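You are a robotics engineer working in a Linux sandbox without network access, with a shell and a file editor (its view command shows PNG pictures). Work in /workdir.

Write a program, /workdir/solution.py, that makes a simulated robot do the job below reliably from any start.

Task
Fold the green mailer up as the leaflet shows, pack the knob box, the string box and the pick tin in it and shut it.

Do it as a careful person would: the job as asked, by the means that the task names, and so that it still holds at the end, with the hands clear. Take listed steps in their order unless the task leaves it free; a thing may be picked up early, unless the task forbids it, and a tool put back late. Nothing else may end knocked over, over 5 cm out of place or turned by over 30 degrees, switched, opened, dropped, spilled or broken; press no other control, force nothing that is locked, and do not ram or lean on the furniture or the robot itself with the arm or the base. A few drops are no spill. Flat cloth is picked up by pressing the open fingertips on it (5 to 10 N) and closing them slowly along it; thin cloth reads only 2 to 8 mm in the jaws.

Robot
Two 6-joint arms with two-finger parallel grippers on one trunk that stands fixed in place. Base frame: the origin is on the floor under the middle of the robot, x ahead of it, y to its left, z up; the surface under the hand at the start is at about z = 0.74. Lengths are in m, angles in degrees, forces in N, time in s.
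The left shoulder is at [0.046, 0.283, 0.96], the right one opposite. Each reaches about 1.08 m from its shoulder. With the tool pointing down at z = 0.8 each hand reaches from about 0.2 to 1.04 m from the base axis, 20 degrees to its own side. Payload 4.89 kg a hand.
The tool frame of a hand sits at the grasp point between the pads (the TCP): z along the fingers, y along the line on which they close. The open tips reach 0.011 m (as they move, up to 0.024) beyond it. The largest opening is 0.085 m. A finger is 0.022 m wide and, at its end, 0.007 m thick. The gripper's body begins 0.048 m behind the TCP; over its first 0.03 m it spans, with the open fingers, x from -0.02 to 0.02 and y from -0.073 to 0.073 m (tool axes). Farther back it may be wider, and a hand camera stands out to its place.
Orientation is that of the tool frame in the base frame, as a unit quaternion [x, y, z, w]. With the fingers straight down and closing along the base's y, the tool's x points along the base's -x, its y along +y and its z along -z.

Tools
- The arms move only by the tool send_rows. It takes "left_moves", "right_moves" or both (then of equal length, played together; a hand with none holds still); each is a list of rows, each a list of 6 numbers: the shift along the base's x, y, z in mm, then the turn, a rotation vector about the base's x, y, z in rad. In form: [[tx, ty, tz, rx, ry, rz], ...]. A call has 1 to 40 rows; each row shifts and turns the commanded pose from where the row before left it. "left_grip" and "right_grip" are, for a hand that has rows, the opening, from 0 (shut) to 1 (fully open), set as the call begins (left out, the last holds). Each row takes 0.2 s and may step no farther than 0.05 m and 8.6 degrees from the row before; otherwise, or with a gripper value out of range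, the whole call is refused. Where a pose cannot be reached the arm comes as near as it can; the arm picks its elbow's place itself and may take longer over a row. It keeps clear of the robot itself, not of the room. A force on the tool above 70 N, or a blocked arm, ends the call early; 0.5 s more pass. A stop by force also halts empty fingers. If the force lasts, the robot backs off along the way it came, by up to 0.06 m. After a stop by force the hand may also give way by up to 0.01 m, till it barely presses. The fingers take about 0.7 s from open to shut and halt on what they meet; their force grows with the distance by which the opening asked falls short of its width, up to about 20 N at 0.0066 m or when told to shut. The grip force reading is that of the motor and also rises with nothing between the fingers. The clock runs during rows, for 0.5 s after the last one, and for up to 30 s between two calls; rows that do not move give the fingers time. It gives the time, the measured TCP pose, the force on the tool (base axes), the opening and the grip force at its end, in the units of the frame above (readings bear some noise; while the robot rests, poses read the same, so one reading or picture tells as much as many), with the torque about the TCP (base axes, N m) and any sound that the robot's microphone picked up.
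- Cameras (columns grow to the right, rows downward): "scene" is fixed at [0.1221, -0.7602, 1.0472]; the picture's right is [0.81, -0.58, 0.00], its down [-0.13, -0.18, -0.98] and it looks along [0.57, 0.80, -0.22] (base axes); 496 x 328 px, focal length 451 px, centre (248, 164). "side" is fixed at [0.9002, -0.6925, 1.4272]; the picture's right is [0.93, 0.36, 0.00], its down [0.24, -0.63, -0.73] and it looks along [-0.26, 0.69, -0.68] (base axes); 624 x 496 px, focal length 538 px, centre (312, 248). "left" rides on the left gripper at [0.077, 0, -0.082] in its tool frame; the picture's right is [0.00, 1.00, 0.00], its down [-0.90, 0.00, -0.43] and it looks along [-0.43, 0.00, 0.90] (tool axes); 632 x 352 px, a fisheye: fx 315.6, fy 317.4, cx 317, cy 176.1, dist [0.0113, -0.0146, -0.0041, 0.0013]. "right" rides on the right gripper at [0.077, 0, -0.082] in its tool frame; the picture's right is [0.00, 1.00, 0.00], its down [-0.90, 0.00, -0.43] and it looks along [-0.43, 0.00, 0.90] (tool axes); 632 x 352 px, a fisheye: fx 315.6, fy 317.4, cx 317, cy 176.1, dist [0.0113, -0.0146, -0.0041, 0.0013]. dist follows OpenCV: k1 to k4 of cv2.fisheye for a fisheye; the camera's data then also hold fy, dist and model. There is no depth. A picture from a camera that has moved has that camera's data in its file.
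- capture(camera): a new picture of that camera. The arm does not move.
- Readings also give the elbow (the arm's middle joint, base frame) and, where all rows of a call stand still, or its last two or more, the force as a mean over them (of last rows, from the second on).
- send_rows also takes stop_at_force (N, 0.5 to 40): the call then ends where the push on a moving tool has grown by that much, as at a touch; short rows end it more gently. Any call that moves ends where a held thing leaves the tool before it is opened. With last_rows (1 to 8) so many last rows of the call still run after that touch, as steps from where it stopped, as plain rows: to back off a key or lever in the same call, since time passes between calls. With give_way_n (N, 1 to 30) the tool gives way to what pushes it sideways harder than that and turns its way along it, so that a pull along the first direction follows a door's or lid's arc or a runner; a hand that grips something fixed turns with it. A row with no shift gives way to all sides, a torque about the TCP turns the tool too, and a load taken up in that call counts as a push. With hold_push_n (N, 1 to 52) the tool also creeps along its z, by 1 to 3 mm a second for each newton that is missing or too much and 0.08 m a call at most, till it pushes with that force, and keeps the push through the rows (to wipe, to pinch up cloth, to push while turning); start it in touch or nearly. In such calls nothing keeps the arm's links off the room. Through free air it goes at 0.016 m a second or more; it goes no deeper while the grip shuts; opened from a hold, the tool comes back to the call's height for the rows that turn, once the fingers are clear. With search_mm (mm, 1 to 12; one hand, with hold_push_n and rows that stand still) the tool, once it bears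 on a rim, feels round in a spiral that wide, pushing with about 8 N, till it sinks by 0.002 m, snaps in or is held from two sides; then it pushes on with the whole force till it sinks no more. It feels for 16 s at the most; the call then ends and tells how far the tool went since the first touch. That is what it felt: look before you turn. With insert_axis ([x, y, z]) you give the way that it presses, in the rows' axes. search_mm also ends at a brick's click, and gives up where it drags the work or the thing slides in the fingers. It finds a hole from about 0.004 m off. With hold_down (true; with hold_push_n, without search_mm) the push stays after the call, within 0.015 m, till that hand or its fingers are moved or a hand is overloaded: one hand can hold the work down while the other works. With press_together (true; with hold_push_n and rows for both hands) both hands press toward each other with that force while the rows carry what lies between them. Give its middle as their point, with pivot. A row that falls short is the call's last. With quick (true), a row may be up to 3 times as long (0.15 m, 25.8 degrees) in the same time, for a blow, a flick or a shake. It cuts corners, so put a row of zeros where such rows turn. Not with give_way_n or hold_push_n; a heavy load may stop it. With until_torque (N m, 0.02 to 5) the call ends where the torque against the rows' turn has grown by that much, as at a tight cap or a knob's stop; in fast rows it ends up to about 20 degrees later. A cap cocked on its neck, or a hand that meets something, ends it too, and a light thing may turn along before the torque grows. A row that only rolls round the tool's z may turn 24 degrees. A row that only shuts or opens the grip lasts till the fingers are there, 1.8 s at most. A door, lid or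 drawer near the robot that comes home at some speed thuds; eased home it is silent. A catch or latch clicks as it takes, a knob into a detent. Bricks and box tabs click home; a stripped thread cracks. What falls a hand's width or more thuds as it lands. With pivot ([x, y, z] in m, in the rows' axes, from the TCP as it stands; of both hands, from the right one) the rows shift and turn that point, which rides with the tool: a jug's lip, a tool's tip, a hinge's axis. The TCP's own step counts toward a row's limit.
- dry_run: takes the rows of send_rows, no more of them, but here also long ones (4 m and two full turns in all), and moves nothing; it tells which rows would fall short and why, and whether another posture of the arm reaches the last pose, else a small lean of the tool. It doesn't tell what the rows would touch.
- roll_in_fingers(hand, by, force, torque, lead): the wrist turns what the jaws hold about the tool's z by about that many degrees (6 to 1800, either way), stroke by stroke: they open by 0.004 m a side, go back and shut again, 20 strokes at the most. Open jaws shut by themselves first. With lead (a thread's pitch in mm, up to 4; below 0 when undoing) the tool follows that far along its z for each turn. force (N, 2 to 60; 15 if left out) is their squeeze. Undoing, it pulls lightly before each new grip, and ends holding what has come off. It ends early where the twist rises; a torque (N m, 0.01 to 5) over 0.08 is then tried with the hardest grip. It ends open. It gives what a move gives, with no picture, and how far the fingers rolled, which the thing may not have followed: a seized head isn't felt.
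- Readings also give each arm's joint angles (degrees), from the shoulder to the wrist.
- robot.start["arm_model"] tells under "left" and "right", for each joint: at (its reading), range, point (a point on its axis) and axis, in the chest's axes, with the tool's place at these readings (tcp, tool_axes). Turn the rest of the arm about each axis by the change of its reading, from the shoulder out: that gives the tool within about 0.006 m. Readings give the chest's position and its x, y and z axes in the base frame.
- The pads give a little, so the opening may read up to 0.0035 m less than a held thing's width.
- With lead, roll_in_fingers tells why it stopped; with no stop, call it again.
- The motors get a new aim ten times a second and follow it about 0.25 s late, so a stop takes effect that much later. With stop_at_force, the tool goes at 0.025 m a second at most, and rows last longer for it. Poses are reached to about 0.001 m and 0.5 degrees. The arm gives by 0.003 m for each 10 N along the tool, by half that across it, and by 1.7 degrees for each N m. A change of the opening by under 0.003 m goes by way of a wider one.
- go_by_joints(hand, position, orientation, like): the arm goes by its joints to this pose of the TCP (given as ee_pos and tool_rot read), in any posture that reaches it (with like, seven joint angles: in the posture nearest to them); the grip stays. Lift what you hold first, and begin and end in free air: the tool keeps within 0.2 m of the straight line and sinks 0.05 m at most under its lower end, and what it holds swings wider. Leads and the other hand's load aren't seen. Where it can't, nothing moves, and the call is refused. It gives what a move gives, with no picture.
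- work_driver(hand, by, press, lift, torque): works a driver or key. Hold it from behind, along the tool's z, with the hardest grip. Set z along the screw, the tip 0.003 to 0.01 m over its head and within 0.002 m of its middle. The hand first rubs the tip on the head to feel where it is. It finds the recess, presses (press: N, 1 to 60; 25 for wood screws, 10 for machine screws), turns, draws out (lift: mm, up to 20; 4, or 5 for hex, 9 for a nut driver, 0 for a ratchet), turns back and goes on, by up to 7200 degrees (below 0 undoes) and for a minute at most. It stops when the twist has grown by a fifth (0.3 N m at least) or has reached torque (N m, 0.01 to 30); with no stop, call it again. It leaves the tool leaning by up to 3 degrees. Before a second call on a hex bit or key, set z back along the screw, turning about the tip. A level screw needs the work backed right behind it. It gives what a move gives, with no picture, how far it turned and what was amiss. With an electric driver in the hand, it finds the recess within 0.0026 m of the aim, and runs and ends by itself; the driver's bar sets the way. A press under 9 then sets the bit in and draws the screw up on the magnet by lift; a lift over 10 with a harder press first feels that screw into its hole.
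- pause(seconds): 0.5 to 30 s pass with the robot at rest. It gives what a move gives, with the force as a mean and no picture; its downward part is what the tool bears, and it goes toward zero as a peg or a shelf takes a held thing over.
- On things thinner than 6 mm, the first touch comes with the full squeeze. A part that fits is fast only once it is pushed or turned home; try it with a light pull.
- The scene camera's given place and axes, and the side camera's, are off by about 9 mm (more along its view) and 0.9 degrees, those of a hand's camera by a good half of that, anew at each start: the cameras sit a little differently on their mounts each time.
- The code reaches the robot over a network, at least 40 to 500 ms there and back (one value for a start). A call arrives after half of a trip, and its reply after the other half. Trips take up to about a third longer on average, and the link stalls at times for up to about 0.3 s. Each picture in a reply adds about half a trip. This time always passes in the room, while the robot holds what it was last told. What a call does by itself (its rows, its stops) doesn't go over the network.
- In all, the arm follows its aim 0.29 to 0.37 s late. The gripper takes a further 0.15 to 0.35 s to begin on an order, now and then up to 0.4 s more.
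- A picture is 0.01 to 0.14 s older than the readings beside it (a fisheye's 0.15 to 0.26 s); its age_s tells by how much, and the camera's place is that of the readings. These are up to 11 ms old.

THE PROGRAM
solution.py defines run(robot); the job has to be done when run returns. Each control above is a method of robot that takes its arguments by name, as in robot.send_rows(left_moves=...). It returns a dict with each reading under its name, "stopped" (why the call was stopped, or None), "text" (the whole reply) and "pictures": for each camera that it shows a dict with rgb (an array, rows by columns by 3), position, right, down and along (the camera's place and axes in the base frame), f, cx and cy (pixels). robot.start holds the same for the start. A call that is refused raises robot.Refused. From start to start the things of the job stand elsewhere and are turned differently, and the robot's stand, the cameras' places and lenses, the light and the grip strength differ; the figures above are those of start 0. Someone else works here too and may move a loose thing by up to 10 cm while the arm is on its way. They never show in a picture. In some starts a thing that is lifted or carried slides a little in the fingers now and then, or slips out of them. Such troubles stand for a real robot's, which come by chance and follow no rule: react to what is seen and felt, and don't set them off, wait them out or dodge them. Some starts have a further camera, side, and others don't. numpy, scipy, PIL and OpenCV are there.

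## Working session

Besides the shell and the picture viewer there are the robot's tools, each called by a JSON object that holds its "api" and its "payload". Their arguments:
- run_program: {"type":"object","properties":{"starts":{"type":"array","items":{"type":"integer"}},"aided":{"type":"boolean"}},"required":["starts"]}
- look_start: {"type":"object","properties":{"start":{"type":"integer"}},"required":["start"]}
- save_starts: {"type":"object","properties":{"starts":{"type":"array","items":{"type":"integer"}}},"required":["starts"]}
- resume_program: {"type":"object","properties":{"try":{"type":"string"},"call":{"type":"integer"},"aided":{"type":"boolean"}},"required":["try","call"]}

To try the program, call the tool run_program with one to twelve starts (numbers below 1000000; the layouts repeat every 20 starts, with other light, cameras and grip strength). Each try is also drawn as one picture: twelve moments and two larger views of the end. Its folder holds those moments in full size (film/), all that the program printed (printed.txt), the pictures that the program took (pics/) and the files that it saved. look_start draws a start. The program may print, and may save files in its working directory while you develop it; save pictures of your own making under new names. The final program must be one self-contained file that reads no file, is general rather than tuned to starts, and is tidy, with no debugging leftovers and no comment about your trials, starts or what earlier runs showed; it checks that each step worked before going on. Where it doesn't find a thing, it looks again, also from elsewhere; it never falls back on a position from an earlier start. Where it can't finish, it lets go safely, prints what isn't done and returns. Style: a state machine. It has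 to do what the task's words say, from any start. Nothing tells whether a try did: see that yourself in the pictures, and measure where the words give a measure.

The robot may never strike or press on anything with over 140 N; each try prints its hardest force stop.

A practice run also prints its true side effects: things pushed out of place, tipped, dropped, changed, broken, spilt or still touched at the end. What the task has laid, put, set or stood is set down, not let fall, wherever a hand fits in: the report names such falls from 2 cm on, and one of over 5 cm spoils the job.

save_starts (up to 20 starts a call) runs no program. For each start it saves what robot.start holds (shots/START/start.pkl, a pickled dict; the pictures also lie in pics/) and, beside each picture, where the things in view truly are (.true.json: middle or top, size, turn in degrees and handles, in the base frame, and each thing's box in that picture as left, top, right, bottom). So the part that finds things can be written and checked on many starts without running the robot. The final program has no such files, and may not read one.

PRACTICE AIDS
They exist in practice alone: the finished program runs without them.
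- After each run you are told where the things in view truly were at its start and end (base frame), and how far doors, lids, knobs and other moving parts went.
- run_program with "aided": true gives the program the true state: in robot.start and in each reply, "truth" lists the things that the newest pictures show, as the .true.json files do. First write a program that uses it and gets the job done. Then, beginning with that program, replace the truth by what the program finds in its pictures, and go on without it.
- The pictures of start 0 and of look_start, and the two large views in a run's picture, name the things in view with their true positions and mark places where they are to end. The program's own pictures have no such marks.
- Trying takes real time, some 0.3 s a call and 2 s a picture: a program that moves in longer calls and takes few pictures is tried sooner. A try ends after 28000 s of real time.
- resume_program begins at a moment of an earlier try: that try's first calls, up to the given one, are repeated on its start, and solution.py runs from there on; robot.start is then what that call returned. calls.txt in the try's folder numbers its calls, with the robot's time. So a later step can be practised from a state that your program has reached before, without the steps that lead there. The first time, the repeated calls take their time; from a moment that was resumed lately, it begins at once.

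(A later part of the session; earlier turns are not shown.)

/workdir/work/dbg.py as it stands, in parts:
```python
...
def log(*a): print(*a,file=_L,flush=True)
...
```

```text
truly, at the end (base frame, m): green mailer middle [0.494, -0.211, 0.741], turned -89.0 degrees; knob box middle [0.497, -0.185, 0.771], turned 1.0 degrees; green mailer inside top [0.498, -0.211, 0.743], turned -89.0 degrees; string box middle [0.499, -0.23, 0.752], turned -179.0 degrees; pick tin middle [0.502, -0.15, 0.751], turned -179.0 degrees; green mailer right wall top middle [0.496, -0.306, 0.803], turned to 87.8 degrees (shut 90.0, open 0.0); green mailer left wall top middle [0.492, -0.116, 0.803], turned to 86.2 degrees (shut 90.0, open 0.0); green mailer right front ear middle [0.467, -0.307, 0.771], turned to 89.4 degrees (shut 90.0, open 0.0); green mailer right outer wall middle [0.496, -0.31, 0.772], turned to 89.5 degrees (shut 90.0, open 0.0); green mailer right inner wall middle [0.496, -0.302, 0.773], turned to 91.6 degrees (shut 90.0, open 0.0); green mailer left outer wall middle [0.492, -0.113, 0.772], turned to 89.6 degrees (shut 90.0, open 0.0); green mailer left front ear middle [0.462, -0.117, 0.771], turned to 89.8 degrees (shut 90.0, open 0.0); green mailer right lid wing middle [0.497, -0.296, 0.778], turned to 94.1 degrees (shut 90.0, open 0.0); green mailer left inner wall middle [0.492, -0.12, 0.773], turned to 93.1 degrees (shut 90.0, open 0.0); green mailer left lid wing middle [0.493, -0.125, 0.778], turned to 92.8 degrees (shut 90.0, open 0.0); green mailer right back ear middle [0.524, -0.306, 0.77], turned to 89.5 degrees (shut 90.0, open 0.0)
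truly, parts that move: green mailer lid turns from 90 (shut) to 0 (open) degrees: -0 at the start, -10.1 to 91.4 on the way, 91.3 at the end; green mailer right lid wing turns from 90 (shut) to 0 (open) degrees: 0 at the start, 0 to 167.7 on the way, 94.1 at the end; green mailer tuck flap turns from 90 (shut) to 0 (open) degrees: -0 at the start, -0 to 118.9 on the way, 88.3 at the end; green mailer back wall turns from 90 (shut) to 0 (open) degrees: -0 at the start, -0.1 to 157 on the way, 91.2 at the end; green mailer right back ear turns from 90 (shut) to 0 (open) degrees: 0 at the start, -57 to 167.2 on the way, 89.5 at the end; green mailer right outer wall turns from 90 (shut) to 0 (open) degrees: -0 at the start, -0.2 to 90.5 on the way, 89.5 at the end; green mailer right wall top turns from 90 (shut) to 0 (open) degrees: -0 at the start, -0.6 to 98.8 on the way, 87.8 at the end; green mailer right front ear turns from 90 (shut) to 0 (open) degrees: -0 at the start, -68 to 172 on the way, 89.4 at the end
Could not pack the knob box: the knob box left the fingers.
undone []

start 112: the program ran to its end; ended at 1097 s after 569 calls; force stops 0; side effects: none; picture: runs/043_start112/film.png
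truly, at the start (base frame, m): green mailer middle [0.691, -0.154, 0.741], turned 108.0 degrees; knob box middle [0.805, 0.001, 0.751], turned 169.0 degrees; green mailer inside top [0.687, -0.156, 0.743], turned 108.0 degrees; string box middle [0.387, 0.073, 0.749], turned 78.0 degrees; pick tin middle [0.778, 0.086, 0.748], turned 147.0 degrees; thumbwheel middle [0.74, 0.26, 0.765], turned -90.0 degrees; tailpiece middle [0.61, 0.27, 0.746], turned -93.0 degrees; green mailer left lid wing middle [0.571, -0.309, 0.741], turned to 0.0 degrees (shut 90.0, open 0.0); green mailer lid middle [0.536, -0.205, 0.741], turned to -0.0 degrees (shut 90.0, open 0.0); thumbwheel middle [0.78, 0.26, 0.765], turned -90.0 degrees; green mailer tuck flap middle [0.464, -0.229, 0.741], turned to -0.0 degrees (shut 90.0, open 0.0); saddle bridge middle [0.61, 0.333, 0.747], turned -87.0 degrees; dome knob middle [0.71, 0.333, 0.749], turned -90.0 degrees; green mailer left back ear middle [0.651, -0.291, 0.741], turned to 0.0 degrees (shut 90.0, open 0.0); thumbwheel block middle [0.78, 0.26, 0.754], turned -90.0 degrees; green mailer back wall middle [0.613, -0.18, 0.741], turned to -0.0 degrees (shut 90.0, open 0.0)
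truly, at the end (base frame, m): green mailer middle [0.494, -0.16, 0.741], turned -87.0 degrees; knob box middle [0.498, -0.135, 0.771], turned -178.0 degrees; green mailer inside top [0.498, -0.16, 0.743], turned -87.0 degrees; string box middle [0.498, -0.181, 0.752], turned -177.0 degrees; pick tin middle [0.499, -0.102, 0.751], turned -177.0 degrees; green mailer right wall top middle [0.498, -0.255, 0.803], turned to 87.0 degrees (shut 90.0, open 0.0); green mailer left wall top middle [0.489, -0.065, 0.803], turned to 89.3 degrees (shut 90.0, open 0.0); green mailer right front ear middle [0.469, -0.256, 0.771], turned to 89.4 degrees (shut 90.0, open 0.0); green mailer right outer wall middle [0.498, -0.259, 0.772], turned to 89.5 degrees (shut 90.0, open 0.0); green mailer right inner wall middle [0.498, -0.251, 0.773], turned to 92.3 degrees (shut 90.0, open 0.0); green mailer left front ear middle [0.46, -0.066, 0.771], turned to 89.4 degrees (shut 90.0, open 0.0); green mailer left outer wall middle [0.489, -0.062, 0.772], turned to 89.5 degrees (shut 90.0, open 0.0); green mailer right lid wing middle [0.499, -0.245, 0.778], turned to 95.6 degrees (shut 90.0, open 0.0); green mailer left lid wing middle [0.491, -0.073, 0.778], turned to 89.9 degrees (shut 90.0, open 0.0); green mailer left inner wall middle [0.49, -0.069, 0.773], turned to 90.0 degrees (shut 90.0, open 0.0); green mailer right back ear middle [0.526, -0.254, 0.77], turned to 89.5 degrees (shut 90.0, open 0.0)
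truly, parts that move: green mailer left lid wing turns from 90 (shut) to 0 (open) degrees: 0 at the start, -0.1 to 168.1 on the way, 89.9 at the end; green mailer lid turns from 90 (shut) to 0 (open) degrees: -0 at the start, -10.5 to 91.4 on the way, 91.3 at the end; green mailer tuck flap turns from 90 (shut) to 0 (open) degrees: -0 at the start, -0 to 115.2 on the way, 88.2 at the end; green mailer left back ear turns from 90 (shut) to 0 (open) degrees: 0 at the start, -57.8 to 169 on the way, 89.5 at the end; green mailer back wall turns from 90 (shut) to 0 (open) degrees: -0 at the start, -0.1 to 157.3 on the way, 91.2 at the end; green mailer right inner wall turns from 90 (shut) to 0 (open) degrees: -0 at the start, -0 to 110.6 on the way, 92.3 at the end; green mailer right wall top turns from 90 (shut) to 0 (open) degrees: -0 at the start, -0.2 to 98.9 on the way, 87 at the end; green mailer right outer wall turns from 90 (shut) to 0 (open) degrees: -0 at the start, -0.2 to 90.5 on the way, 89.5 at the end
undone []

start 113: the program ran to its end; ended at 1133 s after 551 calls; force stops 0; side effects: none; picture: runs/043_start113/film.png
truly, at the start (base frame, m): green mailer middle [0.719, -0.035, 0.741], turned 131.0 degrees; knob box middle [0.536, 0.198, 0.751], turned -47.0 degrees; green mailer inside top [0.716, -0.038, 0.743], turned 131.0 degrees; string box middle [0.666, 0.298, 0.749], turned -81.0 degrees; pick tin middle [0.825, 0.222, 0.748], turned 112.0 degrees; green mailer back wall middle [0.657, -0.089, 0.741], turned to -0.0 degrees (shut 90.0, open 0.0); green mailer lid middle [0.597, -0.142, 0.741], turned to -0.0 degrees (shut 90.0, open 0.0); green mailer left lid wing middle [0.669, -0.224, 0.741], turned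 to 0.0 degrees (shut 90.0, open 0.0); green mailer left back ear middle [0.736, -0.177, 0.741], turned to 0.0 degrees (shut 90.0, open 0.0); tailpiece middle [0.66, 0.37, 0.746], turned -93.0 degrees; saddle bridge middle [0.66, 0.433, 0.747], turned -87.0 degrees; green mailer tuck flap middle [0.539, -0.193, 0.741], turned to -0.0 degrees (shut 90.0, open 0.0); green mailer left outer wall middle [0.804, -0.132, 0.741], turned to -0.0 degrees (shut 90.0, open 0.0); green mailer left wall top middle [0.827, -0.158, 0.741], turned to -0.0 degrees (shut 90.0, open 0.0); green mailer right lid wing middle [0.525, -0.06, 0.741], turned to 0.0 degrees (shut 90.0, open 0.0); green mailer right back ear middle [0.581, 0.0, 0.741], turned to 0.0 degrees (shut 90.0, open 0.0)
truly, at the end (base frame, m): green mailer middle [0.491, -0.084, 0.741], turned -88.0 degrees; knob box middle [0.495, -0.06, 0.771], turned 2.0 degrees; green mailer inside top [0.495, -0.084, 0.743], turned -88.0 degrees; string box middle [0.495, -0.104, 0.752], turned 2.0 degrees; pick tin middle [0.498, -0.021, 0.751], turned -178.0 degrees; green mailer right wall top middle [0.494, -0.18, 0.803], turned to 86.8 degrees (shut 90.0, open 0.0); green mailer left wall top middle [0.487, 0.011, 0.803], turned to 90.0 degrees (shut 90.0, open 0.0); green mailer right outer wall middle [0.494, -0.183, 0.772], turned to 89.6 degrees (shut 90.0, open 0.0); green mailer left front ear middle [0.458, 0.009, 0.771], turned to 89.4 degrees (shut 90.0, open 0.0); green mailer left outer wall middle [0.487, 0.014, 0.772], turned to 89.5 degrees (shut 90.0, open 0.0); green mailer right inner wall middle [0.494, -0.176, 0.773], turned to 92.5 degrees (shut 90.0, open 0.0); green mailer right lid wing middle [0.495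, -0.169, 0.778], turned to 96.0 degrees (shut 90.0, open 0.0); green mailer left inner wall middle [0.487, 0.007, 0.773], turned to 89.4 degrees (shut 90.0, open 0.0); green mailer left lid wing middle [0.489, 0.002, 0.778], turned to 92.2 degrees (shut 90.0, open 0.0); green mailer right back ear middle [0.522, -0.178, 0.77], turned to 89.5 degrees (shut 90.0, open 0.0); green mailer left back ear middle [0.515, 0.012, 0.77], turned to 89.5 degrees (shut 90.0, open 0.0)
truly, parts that move: green mailer back wall turns from 90 (shut) to 0 (open) degrees: -0 at the start, -0.1 to 159.3 on the way, 91.3 at the end; green mailer lid turns from 90 (shut) to 0 (open) degrees: -0 at the start, -14.6 to 91.4 on the way, 91.2 at the end; green mailer left lid wing turns from 90 (shut) to 0 (open) degrees: 0 at the start, -0.1 to 171.4 on the way, 92.2 at the end; green mailer left back ear turns from 90 (shut) to 0 (open) degrees: 0 at the start, -66.5 to 168.9 on the way, 89.5 at the end; green mailer tuck flap turns from 90 (shut) to 0 (open) degrees: -0 at the start, -0 to 118.5 on the way, 88.4 at the end; green mailer left outer wall turns from 90 (shut) to 0 (open) degrees: -0 at the start, -0.2 to 90.4 on the way, 89.5 at the end; green mailer left wall top turns from 90 (shut) to 0 (open) degrees: -0 at the start, -0.2 to 98.9 on the way, 90 at the end; green mailer right lid wing turns from 90 (shut) to 0 (open) degrees: 0 at the start, -0.1 to 166.8 on the way, 96 at the end
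undone []

start 114: the program ran to its end; ended at 1029 s after 538 calls; force stops 0; side effects: none; picture: runs/043_start114/film.png
truly, at the start (base frame, m): green mailer middle [0.493, -0.163, 0.741], turned -82.0 degrees; knob box middle [0.46, 0.191, 0.751], turned -141.0 degrees; green mailer inside top [0.497, -0.163, 0.743], turned -82.0 degrees; string box middle [0.725, 0.044, 0.749], turned 26.0 degrees; pick tin middle [0.622, 0.09, 0.748], turned 115.0 degrees; dome knob middle [0.71, 0.283, 0.749], turned -90.0 degrees; thumbwheel middle [0.74, 0.21, 0.765], turned -90.0 degrees; dome knob middle [0.768, 0.283, 0.749], turned -90.0 degrees; saddle bridge middle [0.61, 0.283, 0.747], turned -87.0 degrees; thumbwheel middle [0.78, 0.21, 0.765], turned -90.0 degrees; tailpiece middle [0.61, 0.22, 0.746], turned -93.0 degrees; thumbwheel block middle [0.78, 0.21, 0.754], turned -90.0 degrees; dome knob middle [0.826, 0.283, 0.749], turned -90.0 degrees; switch tip middle [0.82, 0.21, 0.763], turned -90.0 degrees; guitar body middle [0.703, 0.543, 0.772], turned -90.0 degrees; green mailer right wall top middle [0.516, -0.325, 0.741], turned to -0.0 degrees (shut 90.0, open 0.0)
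truly, at the end (base frame, m): green mailer middle [0.49, -0.229, 0.741], turned -85.0 degrees; knob box middle [0.494, -0.204, 0.771], turned -175.0 degrees; green mailer inside top [0.494, -0.229, 0.743], turned -85.0 degrees; string box middle [0.5, -0.248, 0.752], turned 5.0 degrees; pick tin middle [0.496, -0.166, 0.751], turned -175.0 degrees; green mailer right wall top middle [0.498, -0.324, 0.802], turned to 93.2 degrees (shut 90.0, open 0.0); green mailer left wall top middle [0.482, -0.134, 0.803], turned to 87.4 degrees (shut 90.0, open 0.0); green mailer right front ear middle [0.469, -0.326, 0.771], turned to 89.4 degrees (shut 90.0, open 0.0); green mailer right outer wall middle [0.499, -0.327, 0.772], turned to 89.6 degrees (shut 90.0, open 0.0); green mailer left front ear middle [0.452, -0.137, 0.771], turned to 89.8 degrees (shut 90.0, open 0.0); green mailer left outer wall middle [0.481, -0.131, 0.772], turned to 89.6 degrees (shut 90.0, open 0.0); green mailer right inner wall middle [0.498, -0.32, 0.772], turned to 86.1 degrees (shut 90.0, open 0.0); green mailer right lid wing middle [0.499, -0.314, 0.778], turned to 94.9 degrees (shut 90.0, open 0.0); green mailer left inner wall middle [0.482, -0.138, 0.773], turned to 91.9 degrees (shut 90.0, open 0.0); green mailer left lid wing middle [0.484, -0.143, 0.778], turned to 91.4 degrees (shut 90.0, open 0.0); green mailer right back ear middle [0.526, -0.321, 0.77], turned to 89.5 degrees (shut 90.0, open 0.0)
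truly, parts that move: green mailer right wall top turns from 90 (shut) to 0 (open) degrees: -0 at the start, -0.7 to 98.9 on the way, 93.2 at the end; green mailer right outer wall turns from 90 (shut) to 0 (open) degrees: -0 at the start, -0.2 to 90.4 on the way, 89.6 at the end; green mailer right inner wall turns from 90 (shut) to 0 (open) degrees: -0 at the start, -0 to 110.9 on the way, 86.1 at the end; green mailer right back ear turns from 90 (shut) to 0 (open) degrees: 0 at the start, -68.1 to 168.3 on the way, 89.5 at the end; green mailer right front ear turns from 90 (shut) to 0 (open) degrees: -0 at the start, -68.4 to 170.9 on the way, 89.4 at the end; green mailer left inner wall turns from 90 (shut) to 0 (open) degrees: -0 at the start, -0 to 110.9 on the way, 91.9 at the end; green mailer front wall turns from 90 (shut) to 0 (open) degrees: 0 at the start, 0 to 158.2 on the way, 89.1 at the end; green mailer left wall top turns from 90 (shut) to 0 (open) degrees: -0 at the start, -0.3 to 98.9 on the way, 87.4 at the end
undone []

start 117: the program ran to its end; ended at 1333 s after 607 calls; force stops 1, the hardest at 70 N; side effects: none; picture: runs/043_start117/film.png
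truly, at the start (base frame, m): green mailer middle [0.486, -0.126, 0.741], turned 13.0 degrees; knob box middle [0.678, 0.069, 0.751], turned 173.0 degrees; green mailer inside top [0.485, -0.122, 0.743], turned 13.0 degrees; string box middle [0.489, 0.221, 0.749], turned 135.0 degrees; pick tin middle [0.734, 0.208, 0.748], turned -152.0 degrees; green mailer front wall middle [0.504, -0.206, 0.741], turned to 0.0 degrees (shut 90.0, open 0.0); green mailer right front ear middle [0.618, -0.179, 0.741], turned to -0.0 degrees (shut 90.0, open 0.0); green mailer right outer wall middle [0.612, -0.097, 0.741], turned to -0.0 degrees (shut 90.0, open 0.0); green mailer right wall top middle [0.645, -0.09, 0.741], turned to -0.0 degrees (shut 90.0, open 0.0); green mailer back wall middle [0.468, -0.046, 0.741], turned to -0.0 degrees (shut 90.0, open 0.0); green mailer right back ear middle [0.583, -0.021, 0.741], turned to 0.0 degrees (shut 90.0, open 0.0); green mailer right inner wall middle [0.677, -0.083, 0.741], turned to -0.0 degrees (shut 90.0, open 0.0); green mailer left front ear middle [0.389, -0.231, 0.741], turned to -0.0 degrees (shut 90.0, open 0.0); green mailer left outer wall middle [0.36, -0.155, 0.741], turned to -0.0 degrees (shut 90.0, open 0.0); green mailer left back ear middle [0.354, -0.073, 0.741], turned to 0.0 degrees (shut 90.0, open 0.0); green mailer left wall top middle [0.327, -0.162, 0.741], turned to -0.0 degrees (shut 90.0, open 0.0)
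truly, at the end (base frame, m): green mailer middle [0.493, -0.124, 0.741], turned -82.0 degrees; knob box middle [0.499, -0.113, 0.754], turned -174.0 degrees; green mailer inside top [0.497, -0.124, 0.743], turned -82.0 degrees; string box middle [0.507, -0.169, 0.752], turned -173.0 degrees; pick tin middle [0.495, -0.068, 0.751], turned -173.0 degrees; green mailer left lid wing middle [0.479, -0.039, 0.816], turned to 93.3 degrees (shut 90.0, open 0.0); green mailer left wall top middle [0.481, -0.03, 0.803], turned to 87.7 degrees (shut 90.0, open 0.0); green mailer right lid wing middle [0.502, -0.21, 0.816], turned to 93.0 degrees (shut 90.0, open 0.0); green mailer right wall top middle [0.506, -0.218, 0.803], turned to 89.6 degrees (shut 90.0, open 0.0); green mailer left front ear middle [0.449, -0.034, 0.773], turned to 89.5 degrees (shut 90.0, open 0.0); green mailer right front ear middle [0.474, -0.223, 0.773], turned to 89.5 degrees (shut 90.0, open 0.0); green mailer left outer wall middle [0.48, -0.026, 0.772], turned to 89.5 degrees (shut 90.0, open 0.0); green mailer right outer wall middle [0.506, -0.222, 0.772], turned to 89.5 degrees (shut 90.0, open 0.0); green mailer left inner wall middle [0.481, -0.033, 0.773], turned to 91.6 degrees (shut 90.0, open 0.0); green mailer right inner wall middle [0.505, -0.215, 0.773], turned to 89.7 degrees (shut 90.0, open 0.0); green mailer left back ear middle [0.509, -0.026, 0.77], turned to 89.5 degrees (shut 90.0, open 0.0)
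truly, parts that move: green mailer front wall turns from 90 (shut) to 0 (open) degrees: 0 at the start, 0 to 158.4 on the way, 84 at the end; green mailer right front ear turns from 90 (shut) to 0 (open) degrees: -0 at the start, -68.9 to 170 on the way, 89.5 at the end; green mailer right outer wall turns from 90 (shut) to 0 (open) degrees: -0 at the start, -0.2 to 90.4 on the way, 89.5 at the end; green mailer right wall top turns from 90 (shut) to 0 (open) degrees: -0 at the start, -0.5 to 98.8 on the way, 89.6 at the end; green mailer back wall turns from 90 (shut) to 0 (open) degrees: -0 at the start, -0 to 159.8 on the way, 85.4 at the end; green mailer right back ear turns from 90 (shut) to 0 (open) degrees: 0 at the start, -68.6 to 170.1 on the way, 89.5 at the end; green mailer right inner wall turns from 90 (shut) to 0 (open) degrees: -0 at the start, -0 to 110.8 on the way, 89.7 at the end; green mailer left front ear turns from 90 (shut) to 0 (open) degrees: -0 at the start, -68.9 to 169.3 on the way, 89.5 at the end
Could not turn the mailer to the robot: a move was stopped (stopped in row 31 (right hand): the force on the tool passed its limit at 70 N (the readings are from after the stop); the commanded pose is now the measured one).
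Could not shut the lid: the mailer is not held down.
Could not shut the lid: the mailer is not held down.
Could not shut the lid: the lid does not stay shut.
undone ['shut the lid']

start 118: the program ran to its end; ended at 1120 s after 570 calls; force stops 0; side effects: none; picture: runs/043_start118/film.png
truly, at the start (base frame, m): green mailer middle [0.546, -0.188, 0.741], turned 44.0 degrees; knob box middle [0.504, 0.175, 0.751], turned -87.0 degrees; green mailer inside top [0.544, -0.185, 0.743], turned 44.0 degrees; string box middle [0.65, 0.091, 0.749], turned -112.0 degrees; pick tin middle [0.75, 0.121, 0.748], turned 137.0 degrees; green mailer front wall middle [0.603, -0.247, 0.741], turned to 0.0 degrees (shut 90.0, open 0.0); green mailer left front ear middle [0.518, -0.328, 0.741], turned to -0.0 degrees (shut 90.0, open 0.0); green mailer left outer wall middle [0.454, -0.278, 0.741], turned to -0.0 degrees (shut 90.0, open 0.0); tailpiece middle [0.61, 0.32, 0.746], turned -93.0 degrees; green mailer back wall middle [0.489, -0.129, 0.741], turned to -0.0 degrees (shut 90.0, open 0.0); green mailer left wall top middle [0.43, -0.301, 0.741], turned to -0.0 degrees (shut 90.0, open 0.0); green mailer right front ear middle [0.687, -0.164, 0.741], turned to -0.0 degrees (shut 90.0, open 0.0); green mailer left back ear middle [0.406, -0.212, 0.741], turned to 0.0 degrees (shut 90.0, open 0.0); green mailer right outer wall middle [0.639, -0.098, 0.741], turned to -0.0 degrees (shut 90.0, open 0.0); green mailer left inner wall middle [0.406, -0.324, 0.741], turned to -0.0 degrees (shut 90.0, open 0.0); green mailer right lid wing middle [0.512, 0.005, 0.741], turned to 0.0 degrees (shut 90.0, open 0.0)
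truly, at the end (base frame, m): green mailer middle [0.494, -0.133, 0.741], turned -85.0 degrees; knob box middle [0.499, -0.109, 0.771], turned 4.0 degrees; green mailer inside top [0.498, -0.133, 0.743], turned -85.0 degrees; string box middle [0.503, -0.154, 0.752], turned -176.0 degrees; pick tin middle [0.495, -0.071, 0.751], turned -175.0 degrees; green mailer right wall top middle [0.502, -0.228, 0.803], turned to 87.4 degrees (shut 90.0, open 0.0); green mailer left wall top middle [0.486, -0.038, 0.803], turned to 88.7 degrees (shut 90.0, open 0.0); green mailer right front ear middle [0.473, -0.23, 0.771], turned to 89.4 degrees (shut 90.0, open 0.0); green mailer right outer wall middle [0.502, -0.231, 0.772], turned to 89.5 degrees (shut 90.0, open 0.0); green mailer left front ear middle [0.457, -0.04, 0.771], turned to 89.5 degrees (shut 90.0, open 0.0); green mailer left outer wall middle [0.486, -0.035, 0.772], turned to 89.5 degrees (shut 90.0, open 0.0); green mailer right lid wing middle [0.502, -0.219, 0.779], turned to 92.3 degrees (shut 90.0, open 0.0); green mailer right inner wall middle [0.502, -0.224, 0.773], turned to 91.9 degrees (shut 90.0, open 0.0); green mailer left lid wing middle [0.488, -0.047, 0.779], turned to 91.9 degrees (shut 90.0, open 0.0); green mailer left inner wall middle [0.487, -0.042, 0.773], turned to 90.7 degrees (shut 90.0, open 0.0); green mailer right back ear middle [0.53, -0.225, 0.77], turned to 89.5 degrees (shut 90.0, open 0.0)
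truly, parts that move: green mailer front wall turns from 90 (shut) to 0 (open) degrees: 0 at the start, -0.3 to 158.2 on the way, 89.1 at the end; green mailer left front ear turns from 90 (shut) to 0 (open) degrees: -0 at the start, -68.4 to 169.1 on the way, 89.5 at the end; green mailer left outer wall turns from 90 (shut) to 0 (open) degrees: -0 at the start, -0.2 to 90.4 on the way, 89.5 at the end; green mailer back wall turns from 90 (shut) to 0 (open) degrees: -0 at the start, -0.1 to 159.4 on the way, 91.2 at the end; green mailer left wall top turns from 90 (shut) to 0 (open) degrees: -0 at the start, -0.2 to 99.1 on the way, 88.7 at the end; green mailer right front ear turns from 90 (shut) to 0 (open) degrees: -0 at the start, -68.4 to 169.9 on the way, 89.4 at the end; green mailer left back ear turns from 90 (shut) to 0 (open) degrees: 0 at the start, -67.2 to 168.1 on the way, 89.5 at the end; green mailer right outer wall turns from 90 (shut) to 0 (open) degrees: -0 at the start, -0.2 to 90.4 on the way, 89.5 at the end
undone []

start 119: the program ran to its end; ended at 1200 s after 568 calls; force stops 0; side effects: none; picture: runs/043_start119/film.png
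truly, at the start (base frame, m): green mailer middle [0.629, -0.132, 0.741], turned 126.0 degrees; knob box middle [0.427, 0.125, 0.751], turned -171.0 degrees; green mailer inside top [0.626, -0.135, 0.743], turned 126.0 degrees; string box middle [0.616, 0.179, 0.749], turned 9.0 degrees; pick tin middle [0.78, 0.157, 0.748], turned -86.0 degrees; green mailer lid middle [0.497, -0.227, 0.741], turned to -0.0 degrees (shut 90.0, open 0.0); green mailer back wall middle [0.562, -0.18, 0.741], turned to -0.0 degrees (shut 90.0, open 0.0); tailpiece middle [0.61, 0.27, 0.746], turned -93.0 degrees; thumbwheel middle [0.74, 0.26, 0.765], turned -90.0 degrees; green mailer right lid wing middle [0.433, -0.138, 0.741], turned to 0.0 degrees (shut 90.0, open 0.0); green mailer tuck flap middle [0.434, -0.272, 0.741], turned to -0.0 degrees (shut 90.0, open 0.0); green mailer left lid wing middle [0.56, -0.316, 0.741], turned to 0.0 degrees (shut 90.0, open 0.0); green mailer right back ear middle [0.495, -0.084, 0.741], turned to 0.0 degrees (shut 90.0, open 0.0); saddle bridge middle [0.61, 0.333, 0.747], turned -87.0 degrees; thumbwheel middle [0.78, 0.26, 0.765], turned -90.0 degrees; green mailer left back ear middle [0.632, -0.275, 0.741], turned to 0.0 degrees (shut 90.0, open 0.0)
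truly, at the end (base frame, m): green mailer middle [0.495, -0.16, 0.741], turned -86.0 degrees; knob box middle [0.503, -0.151, 0.762], turned -176.0 degrees; green mailer inside top [0.499, -0.16, 0.743], turned -86.0 degrees; string box middle [0.506, -0.201, 0.752], turned 2.0 degrees; pick tin middle [0.5, -0.109, 0.751], turned 4.0 degrees; green mailer right wall top middle [0.501, -0.255, 0.803], turned to 87.6 degrees (shut 90.0, open 0.0); green mailer left wall top middle [0.489, -0.065, 0.803], turned to 86.7 degrees (shut 90.0, open 0.0); green mailer right front ear middle [0.471, -0.257, 0.771], turned to 89.4 degrees (shut 90.0, open 0.0); green mailer right outer wall middle [0.501, -0.259, 0.772], turned to 89.5 degrees (shut 90.0, open 0.0); green mailer left front ear middle [0.459, -0.067, 0.771], turned to 89.4 degrees (shut 90.0, open 0.0); green mailer right inner wall middle [0.5, -0.252, 0.773], turned to 91.7 degrees (shut 90.0, open 0.0); green mailer right lid wing middle [0.501, -0.245, 0.778], turned to 94.2 degrees (shut 90.0, open 0.0); green mailer left outer wall middle [0.488, -0.062, 0.772], turned to 89.5 degrees (shut 90.0, open 0.0); green mailer left inner wall middle [0.489, -0.069, 0.773], turned to 92.6 degrees (shut 90.0, open 0.0); green mailer left lid wing middle [0.49, -0.075, 0.779], turned to 93.7 degrees (shut 90.0, open 0.0); green mailer right back ear middle [0.529, -0.253, 0.77], turned to 89.5 degrees (shut 90.0, open 0.0)
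truly, parts that move: green mailer lid turns from 90 (shut) to 0 (open) degrees: -0 at the start, -15.7 to 90.9 on the way, 90.8 at the end; green mailer back wall turns from 90 (shut) to 0 (open) degrees: -0 at the start, -0.1 to 159.9 on the way, 91.2 at the end; green mailer right lid wing turns from 90 (shut) to 0 (open) degrees: 0 at the start, -0.1 to 166.4 on the way, 94.2 at the end; green mailer tuck flap turns from 90 (shut) to 0 (open) degrees: -0 at the start, -0 to 118.6 on the way, 88.8 at the end; green mailer left lid wing turns from 90 (shut) to 0 (open) degrees: 0 at the start, -0.1 to 165.8 on the way, 93.7 at the end; green mailer right back ear turns from 90 (shut) to 0 (open) degrees: 0 at the start, -68.8 to 169.6 on the way, 89.5 at the end; green mailer left back ear turns from 90 (shut) to 0 (open) degrees: 0 at the start, -68.8 to 166.9 on the way, 89.5 at the end; green mailer right inner wall turns from 90 (shut) to 0 (open) degrees: -0 at the start, -0 to 111.6 on the way, 91.7 at the end
undone []
```

```bash
cd /workdir/runs; cp -r ../work/src ../work/bak/src_043; for r in 114 100; do awk '/^==/{on=($0~/pack the string/)} on' 043_start$r/log.txt | grep 'slide_inside\|PIC left\|set_down' | grep -v look_inside | cut -c1-150; done
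```

```text
353 PIC left
360 pack1468/set_down/carry L[20.2  1.5  8.9] F[ 0.1  0.1 -0.2] w45.9  stopped in row 11 (left hand): the force on the tool changed by as much as was 
361 pack1468/set_down/set_grip L[20.2  1.5  8.9] F[ 0.2 -0.  -0. ] w54.0 
364 PIC left string box[ 20.1   6.6 752.   89.3   0. ]
366 pack1472/slide_inside L[11.3  0.9 33.2] F[-0.3 -0.3  0.3] w0.0 
367 pack1472/slide_inside/drag L[10.1 14.5 32.6] F[ 0.1  0.1 -0. ] w0.0 
368 pack1472/slide_inside/drag/settle L[10.  13.4 24.8] F[0.4 0.3 1.4] w0.0 
369 pack1472/slide_inside/drag/press L[10.1 13.4 24.8] F[0.  0.3 4.9] w0.0 
370 pack1472/slide_inside/drag L[46.5 13.  24.9] F[-1.9  0.   4. ] w0.0 
371 pack1472/slide_inside/drag L[46.4 12.9 30.4] F[ 0.4 -0.2  0.7] w0.0 
372 pack1472/slide_inside L[ 47.  -31.4  92.2] F[-0.4  0.2  0.6] w0.0 
374 PIC left green mailer[ 13.9   4.1 741.    0.3   0. ] string box[ 33.7  12.5 752.   89.3   0. ]
376 pack1472/slide_inside L[24.6 -0.1 34. ] F[0.2 0.1 0.3] w0.0 
377 pack1472/slide_inside/drag L[23.6 12.8 32.3] F[0.1 0.2 0.2] w0.0 
378 pack1472/slide_inside/drag/settle L[24.3 13.7 24.8] F[-0.3 -0.   1.8] w0.0 
379 pack1472/slide_inside/drag/press L[24.3 13.7 24.8] F[-1.3 -0.4  6.1] w0.0 
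380 pack1472/slide_inside/drag/press L[24.3 13.7 24.8] F[-2.1 -0.4  7.7] w0.0 
381 pack1472/slide_inside/drag L[46.1 13.7 24.9] F[-3.2 -2.1  9.7] w0.0 
382 pack1472/slide_inside/drag L[46.1 13.6 29. ] F[-0.2  0.2  0.5] w0.0 
383 pack1472/slide_inside L[ 46.3 -30.2  91.5] F[-0.2  0.4  0.7] w0.0 
385 PIC left green mailer[ 25.4   9.2 741.    0.3   0. ] string box[ 45.1  17.6 752.   89.3   0. ]
381 PIC left
388 pack1468/set_down/carry L[19.5  0.2 12.2] F[-0.2  0.6  2.2] w45.8  stopped in row 11 (left hand): the force on the tool changed by as much as was 
389 pack1468/set_down/carry/renew_holds  R[270.4 -60.  139.1] F[ 0.5 -0.7  0.4] w0.2
390 pack1468/set_down/set_grip L[19.5  0.2 12.2] F[ 0.  -0.1  0. ] w53.7 
393 PIC left string box[ 18.9   1.7 752.  -91.4   0. ] TF=44.0
395 pack1472/slide_inside L[ 8.8  0.3 34. ] F[-0.9 -0.7  0.1] w0.0 
396 pack1472/slide_inside/drag L[ 9.4 10.3 30.7] F[0.2 0.3 0. ] w0.0 
397 pack1472/slide_inside/drag/settle L[ 9.5 11.7 25. ] F[-0.2 -0.3  0.2] w0.0 
398 pack1472/slide_inside/drag/press L[ 9.  11.1 24.8] F[0.4 1.2 2.5] w0.0 
399 pack1472/slide_inside/drag/press L[ 9.1 11.1 24.8] F[-0.   0.7  4.8] w0.0 
400 pack1472/slide_inside/drag L[45.2 11.1 24.7] F[-1.1 -0.   4.2] w0.0 
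401 pack1472/slide_inside/drag L[44.3 11.3 32.1] F[-0.3 -0.1  0.1] w0.0 
402 pack1472/slide_inside L[ 44.5 -27.2  94.7] F[ 0.6 -0.3 -0.1] w0.0 
404 PIC left green mailer[ 12.    4.  741.    0.6   0. ] string box[ 30.2   8.3 752.  -91.4   0. ]
406 pack1472/slide_inside L[21.5  3.1 33.8] F[ 0.7  1.5 -0.5] w0.0 
407 pack1472/slide_inside/drag L[22.2 14.  33.2] F[-0.1  0.1  0.2] w0.0 
408 pack1472/slide_inside/drag/settle L[21.5 14.8 24.9] F[ 0.1 -0.2  0.2] w0.0 
409 pack1472/slide_inside/drag/press L[21.5 14.8 24.8] F[-1.  -0.2  3.7] w0.0 
410 pack1472/slide_inside/drag/press L[21.6 14.8 24.8] F[-1.9 -0.6  5.9] w0.0 
411 pack1472/slide_inside/drag/press L[21.6 14.8 24.9] F[-1.7  2.2  7.2] w0.0 
412 pack1472/slide_inside/drag L[48.6 14.  24.8] F[-4.1 -1.3  9.8] w0.0 
413 pack1472/slide_inside/drag L[48.7 13.6 28. ] F[0.7 0.3 0.3] w0.0 
414 pack1472/slide_inside L[ 47.5 -29.8  93. ] F[ 0.1  0.5 -0.1] w0.0 
416 PIC left green mailer[ 25.3   9.5 741.    0.6   0. ] string box[ 44.4  13.7 752.  -91.4   0. ]
```

```bash
cd /workdir/work; sed -n '/def pack/,/def middle_of_gap/p' bak/src_041/p7_states.py; cd ../runs; for r in 101 103 104 109 110 111; do echo "-- $r"; awk '/^==/{on=($0~/pack the|make room for the lid/); if(on) print $4,$5,$6,$7} on&&/PIC/&&/\[/' 041_start$r/log.txt | sed 's/ PIC left//; s/green mailer/M/; s/string box/S/; s/pick tin/T/; s/knob box/K/; s/  */ /g' | cut -c1-130 | tr '\n' ';'; echo; done; grep -n -A6 '^Item\|^KNOB_BOX\|^STRING_BOX' ../work/src/p3_table.py | head -20
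```

```text
    def pack(self, item, end):
        """Set the item down in the mailer and slide it to that end (0: leave it in the middle)."""
        arms = self.arms
        self.inspect(RIGHT)
        arms.go("right", ((270, -60, 140), stance((15, -12))), rest=0)
        pose = self.look_inside(item) if self.attempt else None
        if pose is None:
            x = 20 * end if end else self.middle_of_gap()
            height = self.pick(item, 22, self.grip_margin())
            point, rotation = arms.aim("left")
            self.carry(item, *self.detour(point, rotation, point[2])[::-1],
                       ((-260, -30, point[2]), stance((0, -22))), (-170, -30, point[2]))
            self.carry(item, ((-150, -30, 92), stance((0, -30))), *self.way_in(x))
            self.set_down(item, (x, 1), height + CARD, stance((0, -22)))
            arms.go("left", *self.way_in(x)[::-1], rest=0)
            pose = self.pose_inside(item)
        square = stance((0, -22), heading(-90 - 11 * end))  # Sets the finger's sloping back along the item.
        for _ in range(2):
            if not end or pose[0] * end + item.width / 2 > 72:
                break
            start, stop = pose[0] - end * (item.width / 2 + 20), end * (65 - item.width)
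            y = np.clip(pose[1] + 4, 0, 12)
            arms.go("left", *self.way_in(start), ((start, y, 12), square))
            arms.settle("left", (stop, y, 12), square, step=5)
            arms.go("left", (stop - 5 * end, y, 12), *self.way_in(stop - 5 * end)[::-1], rest=0)
            pose = self.pose_inside(item)
        arms.go("left", (-170, -40, 130), rest=0)

    def pose_inside(self, item):
        pose = self.look_inside(item)
        require(pose is not None, f"the {item.name} is not in the mailer")
        return pose

    def close_up(self):
        """Draw the outer items toward the middle one, for the lid's wings come down beside them."""
        arms, rotation = self.arms, stance((0, -22))
        for item, end in ((STRING_BOX, RIGHT), (PICK_TIN, LEFT)):
            for force in (5, 8, None):
                pose = self.pose_inside(item)
                reach = (footprint(item, pose)[:, 0] * end).max()
                if reach < 76 or force is None:
                    break
                x, y = pose[0] - 10 * end, np.clip(pose[1] + 8, 0, 14)
                top = CARD + item.height + tip_extent(rotation, (0, 0, 1))
                arms.go("left", *self.way_in(x), (x, y, top + 7))
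                arms.settle("left", (x, y, top - 1), rotation, step=3, rest=3)
                arms.press({"left": (ANY, ANY, force)}, tolerance=1.5)
                arms.shift("left", (end * (69 - reach), 0, 0), step=2)
                arms.go("left", arms.aim("left")[0] + (0, 0, 8), *self.way_in(x - 8 * end)[::-1], rest=0)
            require(reach < 82, f"the {item.name} lies in the way of the lid")
        arms.go("left", (-170, -40, 130), rest=0)

    def middle_of_gap(self):
-- 101
pack the S;337 S[ 20.5 10.3 752. 89.5 0. ] TF=43.3;343 M[ 3.6 -0.8 741. 0.5 0. ] S[ 55.5 9.6 752. 88.5 0. ];pack the T;361 T[-21. 3.6 751. -90.3 0. ];367 M[ 1. -0.1 741. 0.7 0. ] S[ 53.9 11.5 752. 89.7 0. ] T[-59. 3.2 751. -85.3 0. ];pack the K;385 K[ -5.7 5.4 754. -90. 0. ] S[ 58.3 8.4 752. 92. 0. ] T[-66.7 2.4 751. -91. 0. ];make room for the;397 S[ 47.3 8.4 752. 92. 0. ];408 K[ -4.7 5.4 754. -90. 0. ] T[-46.7 1.4 751. -90. 0. ];
-- 103
pack the S;394 S[ 19.9 7.1 752. 89.4 0. ];400 S[ 54. 6.2 752. 87.4 0. ];pack the T;418 T[-19.4 8.4 751. 89.3 0. ];424 M[ 2.7 -0.2 741. 0.3 0. ] S[ 56.2 9.6 752. 89.3 0. ] T[-59.4 11. 751. 91.3 0. ];pack the K;442 K[ -9.8 5.4 754. 89.8 0. ] T[-64.7 10.3 751. 87.8 0. ];make room for the;454 S[ 46.7 6.3 752. 88.8 0. ];466 K[ -3.9 4.6 754. 88.8 0. ] T[-45.8 7.9 751. 88.8 0. ];
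-- 104
pack the S;405 S[ 20. 5.7 752. 89.7 0. ] TF=42.0;411 M[ 3. -2.4 741. -0.3 0. ] S[ 55.2 4.8 752. 86.7 0. ];pack the T;429 T[-20.5 6.9 751. -90.3 0. ];435 M[ 1.8 -0.6 741. 0.7 0. ] S[ 55. 7.6 752. 87.7 0. ] T[-58.8 6.1 751. -83.3 0. ];pack the K;453 K[ -6.3 4.6 754. 90.1 0. ] T[-63.8 4.5 751. -86.9 0. ];make room for the;465 S[ 45.1 5.4 752. 87.1 0. ];476 K[ -2.4 4.1 754. 93.1 0. ] T[-44.5 5.2 751. -86.9 0. ];
-- 109
pack the S;409 S[ 19.4 3.9 752. 90.1 0. ] TF=43.5;415 M[ 4. 0.2 741. 0.1 0. ] S[ 53.5 4. 752. 88.1 0. ];pack the T;434 T[-17.7 5.6 751. 89.1 0. ];440 M[ 4.4 5.7 741. 1.1 0. ] S[ 58. 10.1 752. 89.1 0. ] T[-59.2 12.2 751. 85.1 0. ] LID=0.1;pack the K;459 M[ -3.2 -1.6 741. 0.7 0. ] K[-13.5 6.4 754. 90.7 0. ] T[-72. 3.9 751. 90.7 0. ];make room for the;471 S[ 43.5 3.1 752. 89.7 0. ];482 K[ -7.4 6.9 754. 90.7 0. ] T[-48.9 3.7 751. 90.7 0. ];
-- 110
pack the S;336 S[ 20.8 5.3 752. -89.5 0. ] TF=42.8;342 S[ 55.8 4.6 752. -92.5 0. ];pack the T;360 T[-19.8 8.1 751. -90.4 0. ];366 S[ 55.2 6.4 752. -92.4 0. ] T[-59. 8.1 751. -85.4 0. ];pack the K;384 K[ -6.5 6.3 754. 90.4 0. ] T[-62.6 7.8 751. -87.6 0. ];make room for the;396 S[ 44.5 5.1 752. -92.6 0. ];408 K[ -3.6 6. 754. 92.4 0. ] T[-45.5 8.4 751. -87.6 0. ];
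-- 111
pack the S;399 S[ 20.6 2.8 752. -90. 0. ] TF=42.3;405 M[ 4.4 -2.7 741. -0. 0. ] S[ 55.6 1.5 752. -93. 0. ];pack the T;423 T[-20.5 6. 751. 90. 0. ];429 T[-56.5 4.3 751. 93. 0. ];pack the K;447 K[ -2.7 4.2 754. 90.9 0. ] S[ 57.2 1.1 752. -92.1 0. ];make room for the;460 S[ 44.2 0.5 752. -92.1 0. ];473 T[-45.8 3.8 751. 92.9 0. ];
90:Item = namedtuple("Item", "name length width height colour")
91:STRING_BOX = Item("string box", 78, 46, 18, lambda red, blue: (blue > 0.55) & (red < -0.25))
92-PICK_TIN = Item("pick tin", 60, 40, 17, lambda red, blue: (blue < -0.22) & (abs(red + 0.05) < 0.17))
93:KNOB_BOX = Item("knob box", 74, 44, 22, lambda red, blue: (red > 0.2) & (blue > 0.05))
94-ITEMS = (STRING_BOX, PICK_TIN, KNOB_BOX)
95-
96-
97-def lattice(x0, x1, y0, y1, step=8):
98-    return np.array([(x, y) for x in np.linspace(x0, x1, 2 + int((x1 - x0) / step))
99-                     for y in np.linspace(y0, y1, 2 + int((y1 - y0) / step))])
```

```bash
cd /workdir/runs; cat > ../work/pk.sh <<'E'
for f in /workdir/runs/$1*/log.txt; do echo "-- $f"; awk '/^==/{on=($0~/pack the|make room for the lid/); if(on) print "#"$6} on&&(/PIC/&&/\[/||/FAIL/||/\/drag L/)' $f | sed 's/ PIC left//; s/green mailer/M/; s/string box/S/; s/pick tin/T/; s/knob box/K/; s/[a-z_0-9]*\/slide_inside\/drag L\[ *\([-0-9.]*\) .*F\[ *\([-0-9.]*\) *[-0-9.]* *\([-0-9.]*\) *\].*/d\1(\2,\3)/; s/ 7[45][0-9]\.//g; s/  */ /g; s/ 0\. \]/]/g' | cut -c1-130 | tr '\n' ';'; echo; done
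E
for r in 117 102 100 105; do sh ../work/pk.sh 043_start$r; done; grep -h 'close_up[0-9]* L' 041_start1{01,03,10}/log.txt | cut -c1-90 | awk 'NR%3==2' | head -8
```

```text
-- /workdir/runs/043_start117/log.txt
#string;409 S[ 20.7 4.7 -90.];412 d9.5(0.3,0.);415 d46.4(-1.8,4.3);416 d47.3(-0.2,-0.6);419 M[ 13.5 3.5 -0.] S[ 32.4 11.5 -90.];422 d22.4(-0.3,0.);426 d46.5(-3.2,9.2);427 d47.1(-0.1,-0.9);430 M[ 25.2 9.3 -0.] S[ 44. 16.4 -90.];#pick;448 T[-21.8 7.2 760. -90.1 29. ];451 d-13.8(0.1,0.2);454 d-49.7(1.8,4.5);455 d-50.6(-0.,0.4);458 S[ 22.2 5.5 -90.1] T[-59. 7.1 -90.1];#knob;476 K[-22.9 5.5 771. -90.1 1. ];#for;483 d9.2(0.1,0.1);486 d34.5(-2.6,4.8);487 d35.3(-0.1,0.6);490 M[ 2.4 -2.3 -0.1] K[-24.8 6.7 764. -90.1 31. ] S[ 45.6 6.2 -91.1];496 d-51.8(0.2,0.1);499 d-39.4(-2.2,4.5);500 d-38.5(-0.7,0.7);503 K[ -6.7 6.8 762. -90.1 24. ] T[-48.6 9.3 -90.1];
-- /workdir/runs/043_start102/log.txt
#string;405 S[ 21.3 6.1 -90.7] TF=41.2;408 d11.9(0.6,0.);411 d48.(-1.4,3.3);412 d48.1(-0.3,0.5);415 M[ 12. 2.8 0.3] S[ 31.7 11.2 -90.7];418 d22.(0.2,-0.2);423 d46.7(-2.9,7.3);424 d46.9(-0.1,-0.6);427 M[ 24.5 8.8 0.3] S[ 45.3 18.1 -90.7];#pick;445 T[-21.5 6.7 760. 91.2 28. ];448 d-12.2(0.1,0.1);452 d-47.6(1.7,4.2);453 d-47.5(0.2,-0.6);456 T[-58.5 8.8 90.2];#knob;475 K[-20.9 3.6 771. 90.2 1. ];#for;482 d13.(1.1,11.4);486 d33.8(-3.1,7.3);487 d34.(0.2,0.2);490 M[ 6.9 11.4 0.2] K[-21.4 20.7 764. 90.2 32. ] S[ 32.9 23.2 -89.8] T[-55.4 22.6 90.2];493 d19.(-0.,0.1);496 d37.8(-2.3,7.2);497 d38.1(0.4,0.5);500 M[ 10. 13.1 0.2] K[-18.3 22.5 764. 90.2 32. ] S[ 43.1 24.4 -89.8] T[-53.3 24.4 90.2];
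-- /workdir/runs/043_start100/log.txt
#string;393 S[ 18.9 1.7 -91.4] TF=44.0;396 d9.4(0.2,0.);400 d45.2(-1.1,4.2);401 d44.3(-0.3,0.1);404 M[ 12. 4. 0.6] S[ 30.2 8.3 -91.4];407 d22.2(-0.1,0.2);412 d48.6(-4.1,9.8);413 d48.7(0.7,0.3);416 M[ 25.3 9.5 0.6] S[ 44.4 13.7 -91.4];#pick;434 T[-23.8 5. 760. 88.6 27. ];437 d-13.5(0.1,-0.1);440 d-49.5(0.9,3.2);441 d-50.1(0.3,-0.6);444 T[-59.9 4.5 88.6];#knob;462 K[-21.9 5.1 772. -90.4 1. ];#for;469 d10.6(-0.1,12.6);!! FAIL a move was stopped (stopped in row 8 (left hand): the force on the tool passed its limit at 70 N (the readings are from af;#for;477 PIC right M[ 0.1 5.2 0.6] K[-33.6 13.6 765. -88.4 33. ] S[ 13.4 12.7 -86.4] T[-65.7 11. 88.6];483 d0.9(0.3,-0.);487 d36.5(-2.3,4.3);488 d37.2(-0.1,0.);491 M[ 3. -0.8 0.5] K[-28.6 8.6 764. -91.5 32. ] S[ 41.4 7.5 -85.5];497 d-53.1(0.,0.);501 d-41.5(-2.4,5.2);502 d-41.5(0.3,1.1);505 K[ -8.5 10.7 763. -91.5 26. ] T[-48.8 5.5 88.5];
-- /workdir/runs/043_start105/log.txt
#string;353 S[ 19.8 2.4 89.8];356 d9.6(0.1,-0.5);359 d47.4(-3.,7.2);360 d47.4(0.5,-0.4);363 M[ 17. 5.6 -0.2] S[ 34.3 9.6 89.8];366 d25.3(-0.,0.1);369 d45.5(-2.2,8.7);370 d46.1(-0.3,-0.4);373 M[ 27.3 11. -0.2] S[ 44.5 14. 89.8];#pick;391 T[-20.8 7.3 760. -90.4 30. ];394 d-11.8(0.1,0.1);398 d-47.1(1.9,5.);399 d-48.6(0.7,-1.2);402 T[-63.8 8.8 -94.4];405 d-55.8(0.1,0.2);409 d-50.7(-2.8,8.2);410 d-49.8(0.6,0.5);413 T[-57.7 9.5 -93.4];#knob;431 K[-21.4 3.5 772. 90.6 1. ];#for;438 d10.6(0.,-0.3);442 d36.2(-2.1,4.1);443 d36.5(-1.,-0.5);446 K[-23.4 4.6 764. 85.6 31. ] S[ 47.6 1.4 86.6];452 d-51.2(-0.,-0.1);456 d-38.3(-2.1,4.4);457 d-38.1(0.1,0.3);460 K[ -5.4 3.5 762. 86.6 25. ] T[-46.1 10. -93.4];
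394 close_up1427 L[37.3 13.3 24.7] F[ 2.8 -1.7  6.1] w0.0 
405 close_up1427 L[-38.6  10.   23.9] F[-2.7  0.8  5.4] w0.0 
448 close_up1424 L[45.  14.2 32.1] F[ 0.3  0.  -0.4] w0.2 
459 close_up1424 L[-56.   14.1  31.1] F[0.3 0.2 0.1] w0.2 
468 close_up1430 L[-170.   -37.6  130.3] F[-0.1  0.1  0.1] w0.2 
394 close_up1428 L[ 36.6 -30.2  91.9] F[ 0.2 -1.1  0.1] w0.0 
406 close_up1428 L[-47.3 -29.8  92.7] F[ 0.1 -0.   0.1] w0.0 
```

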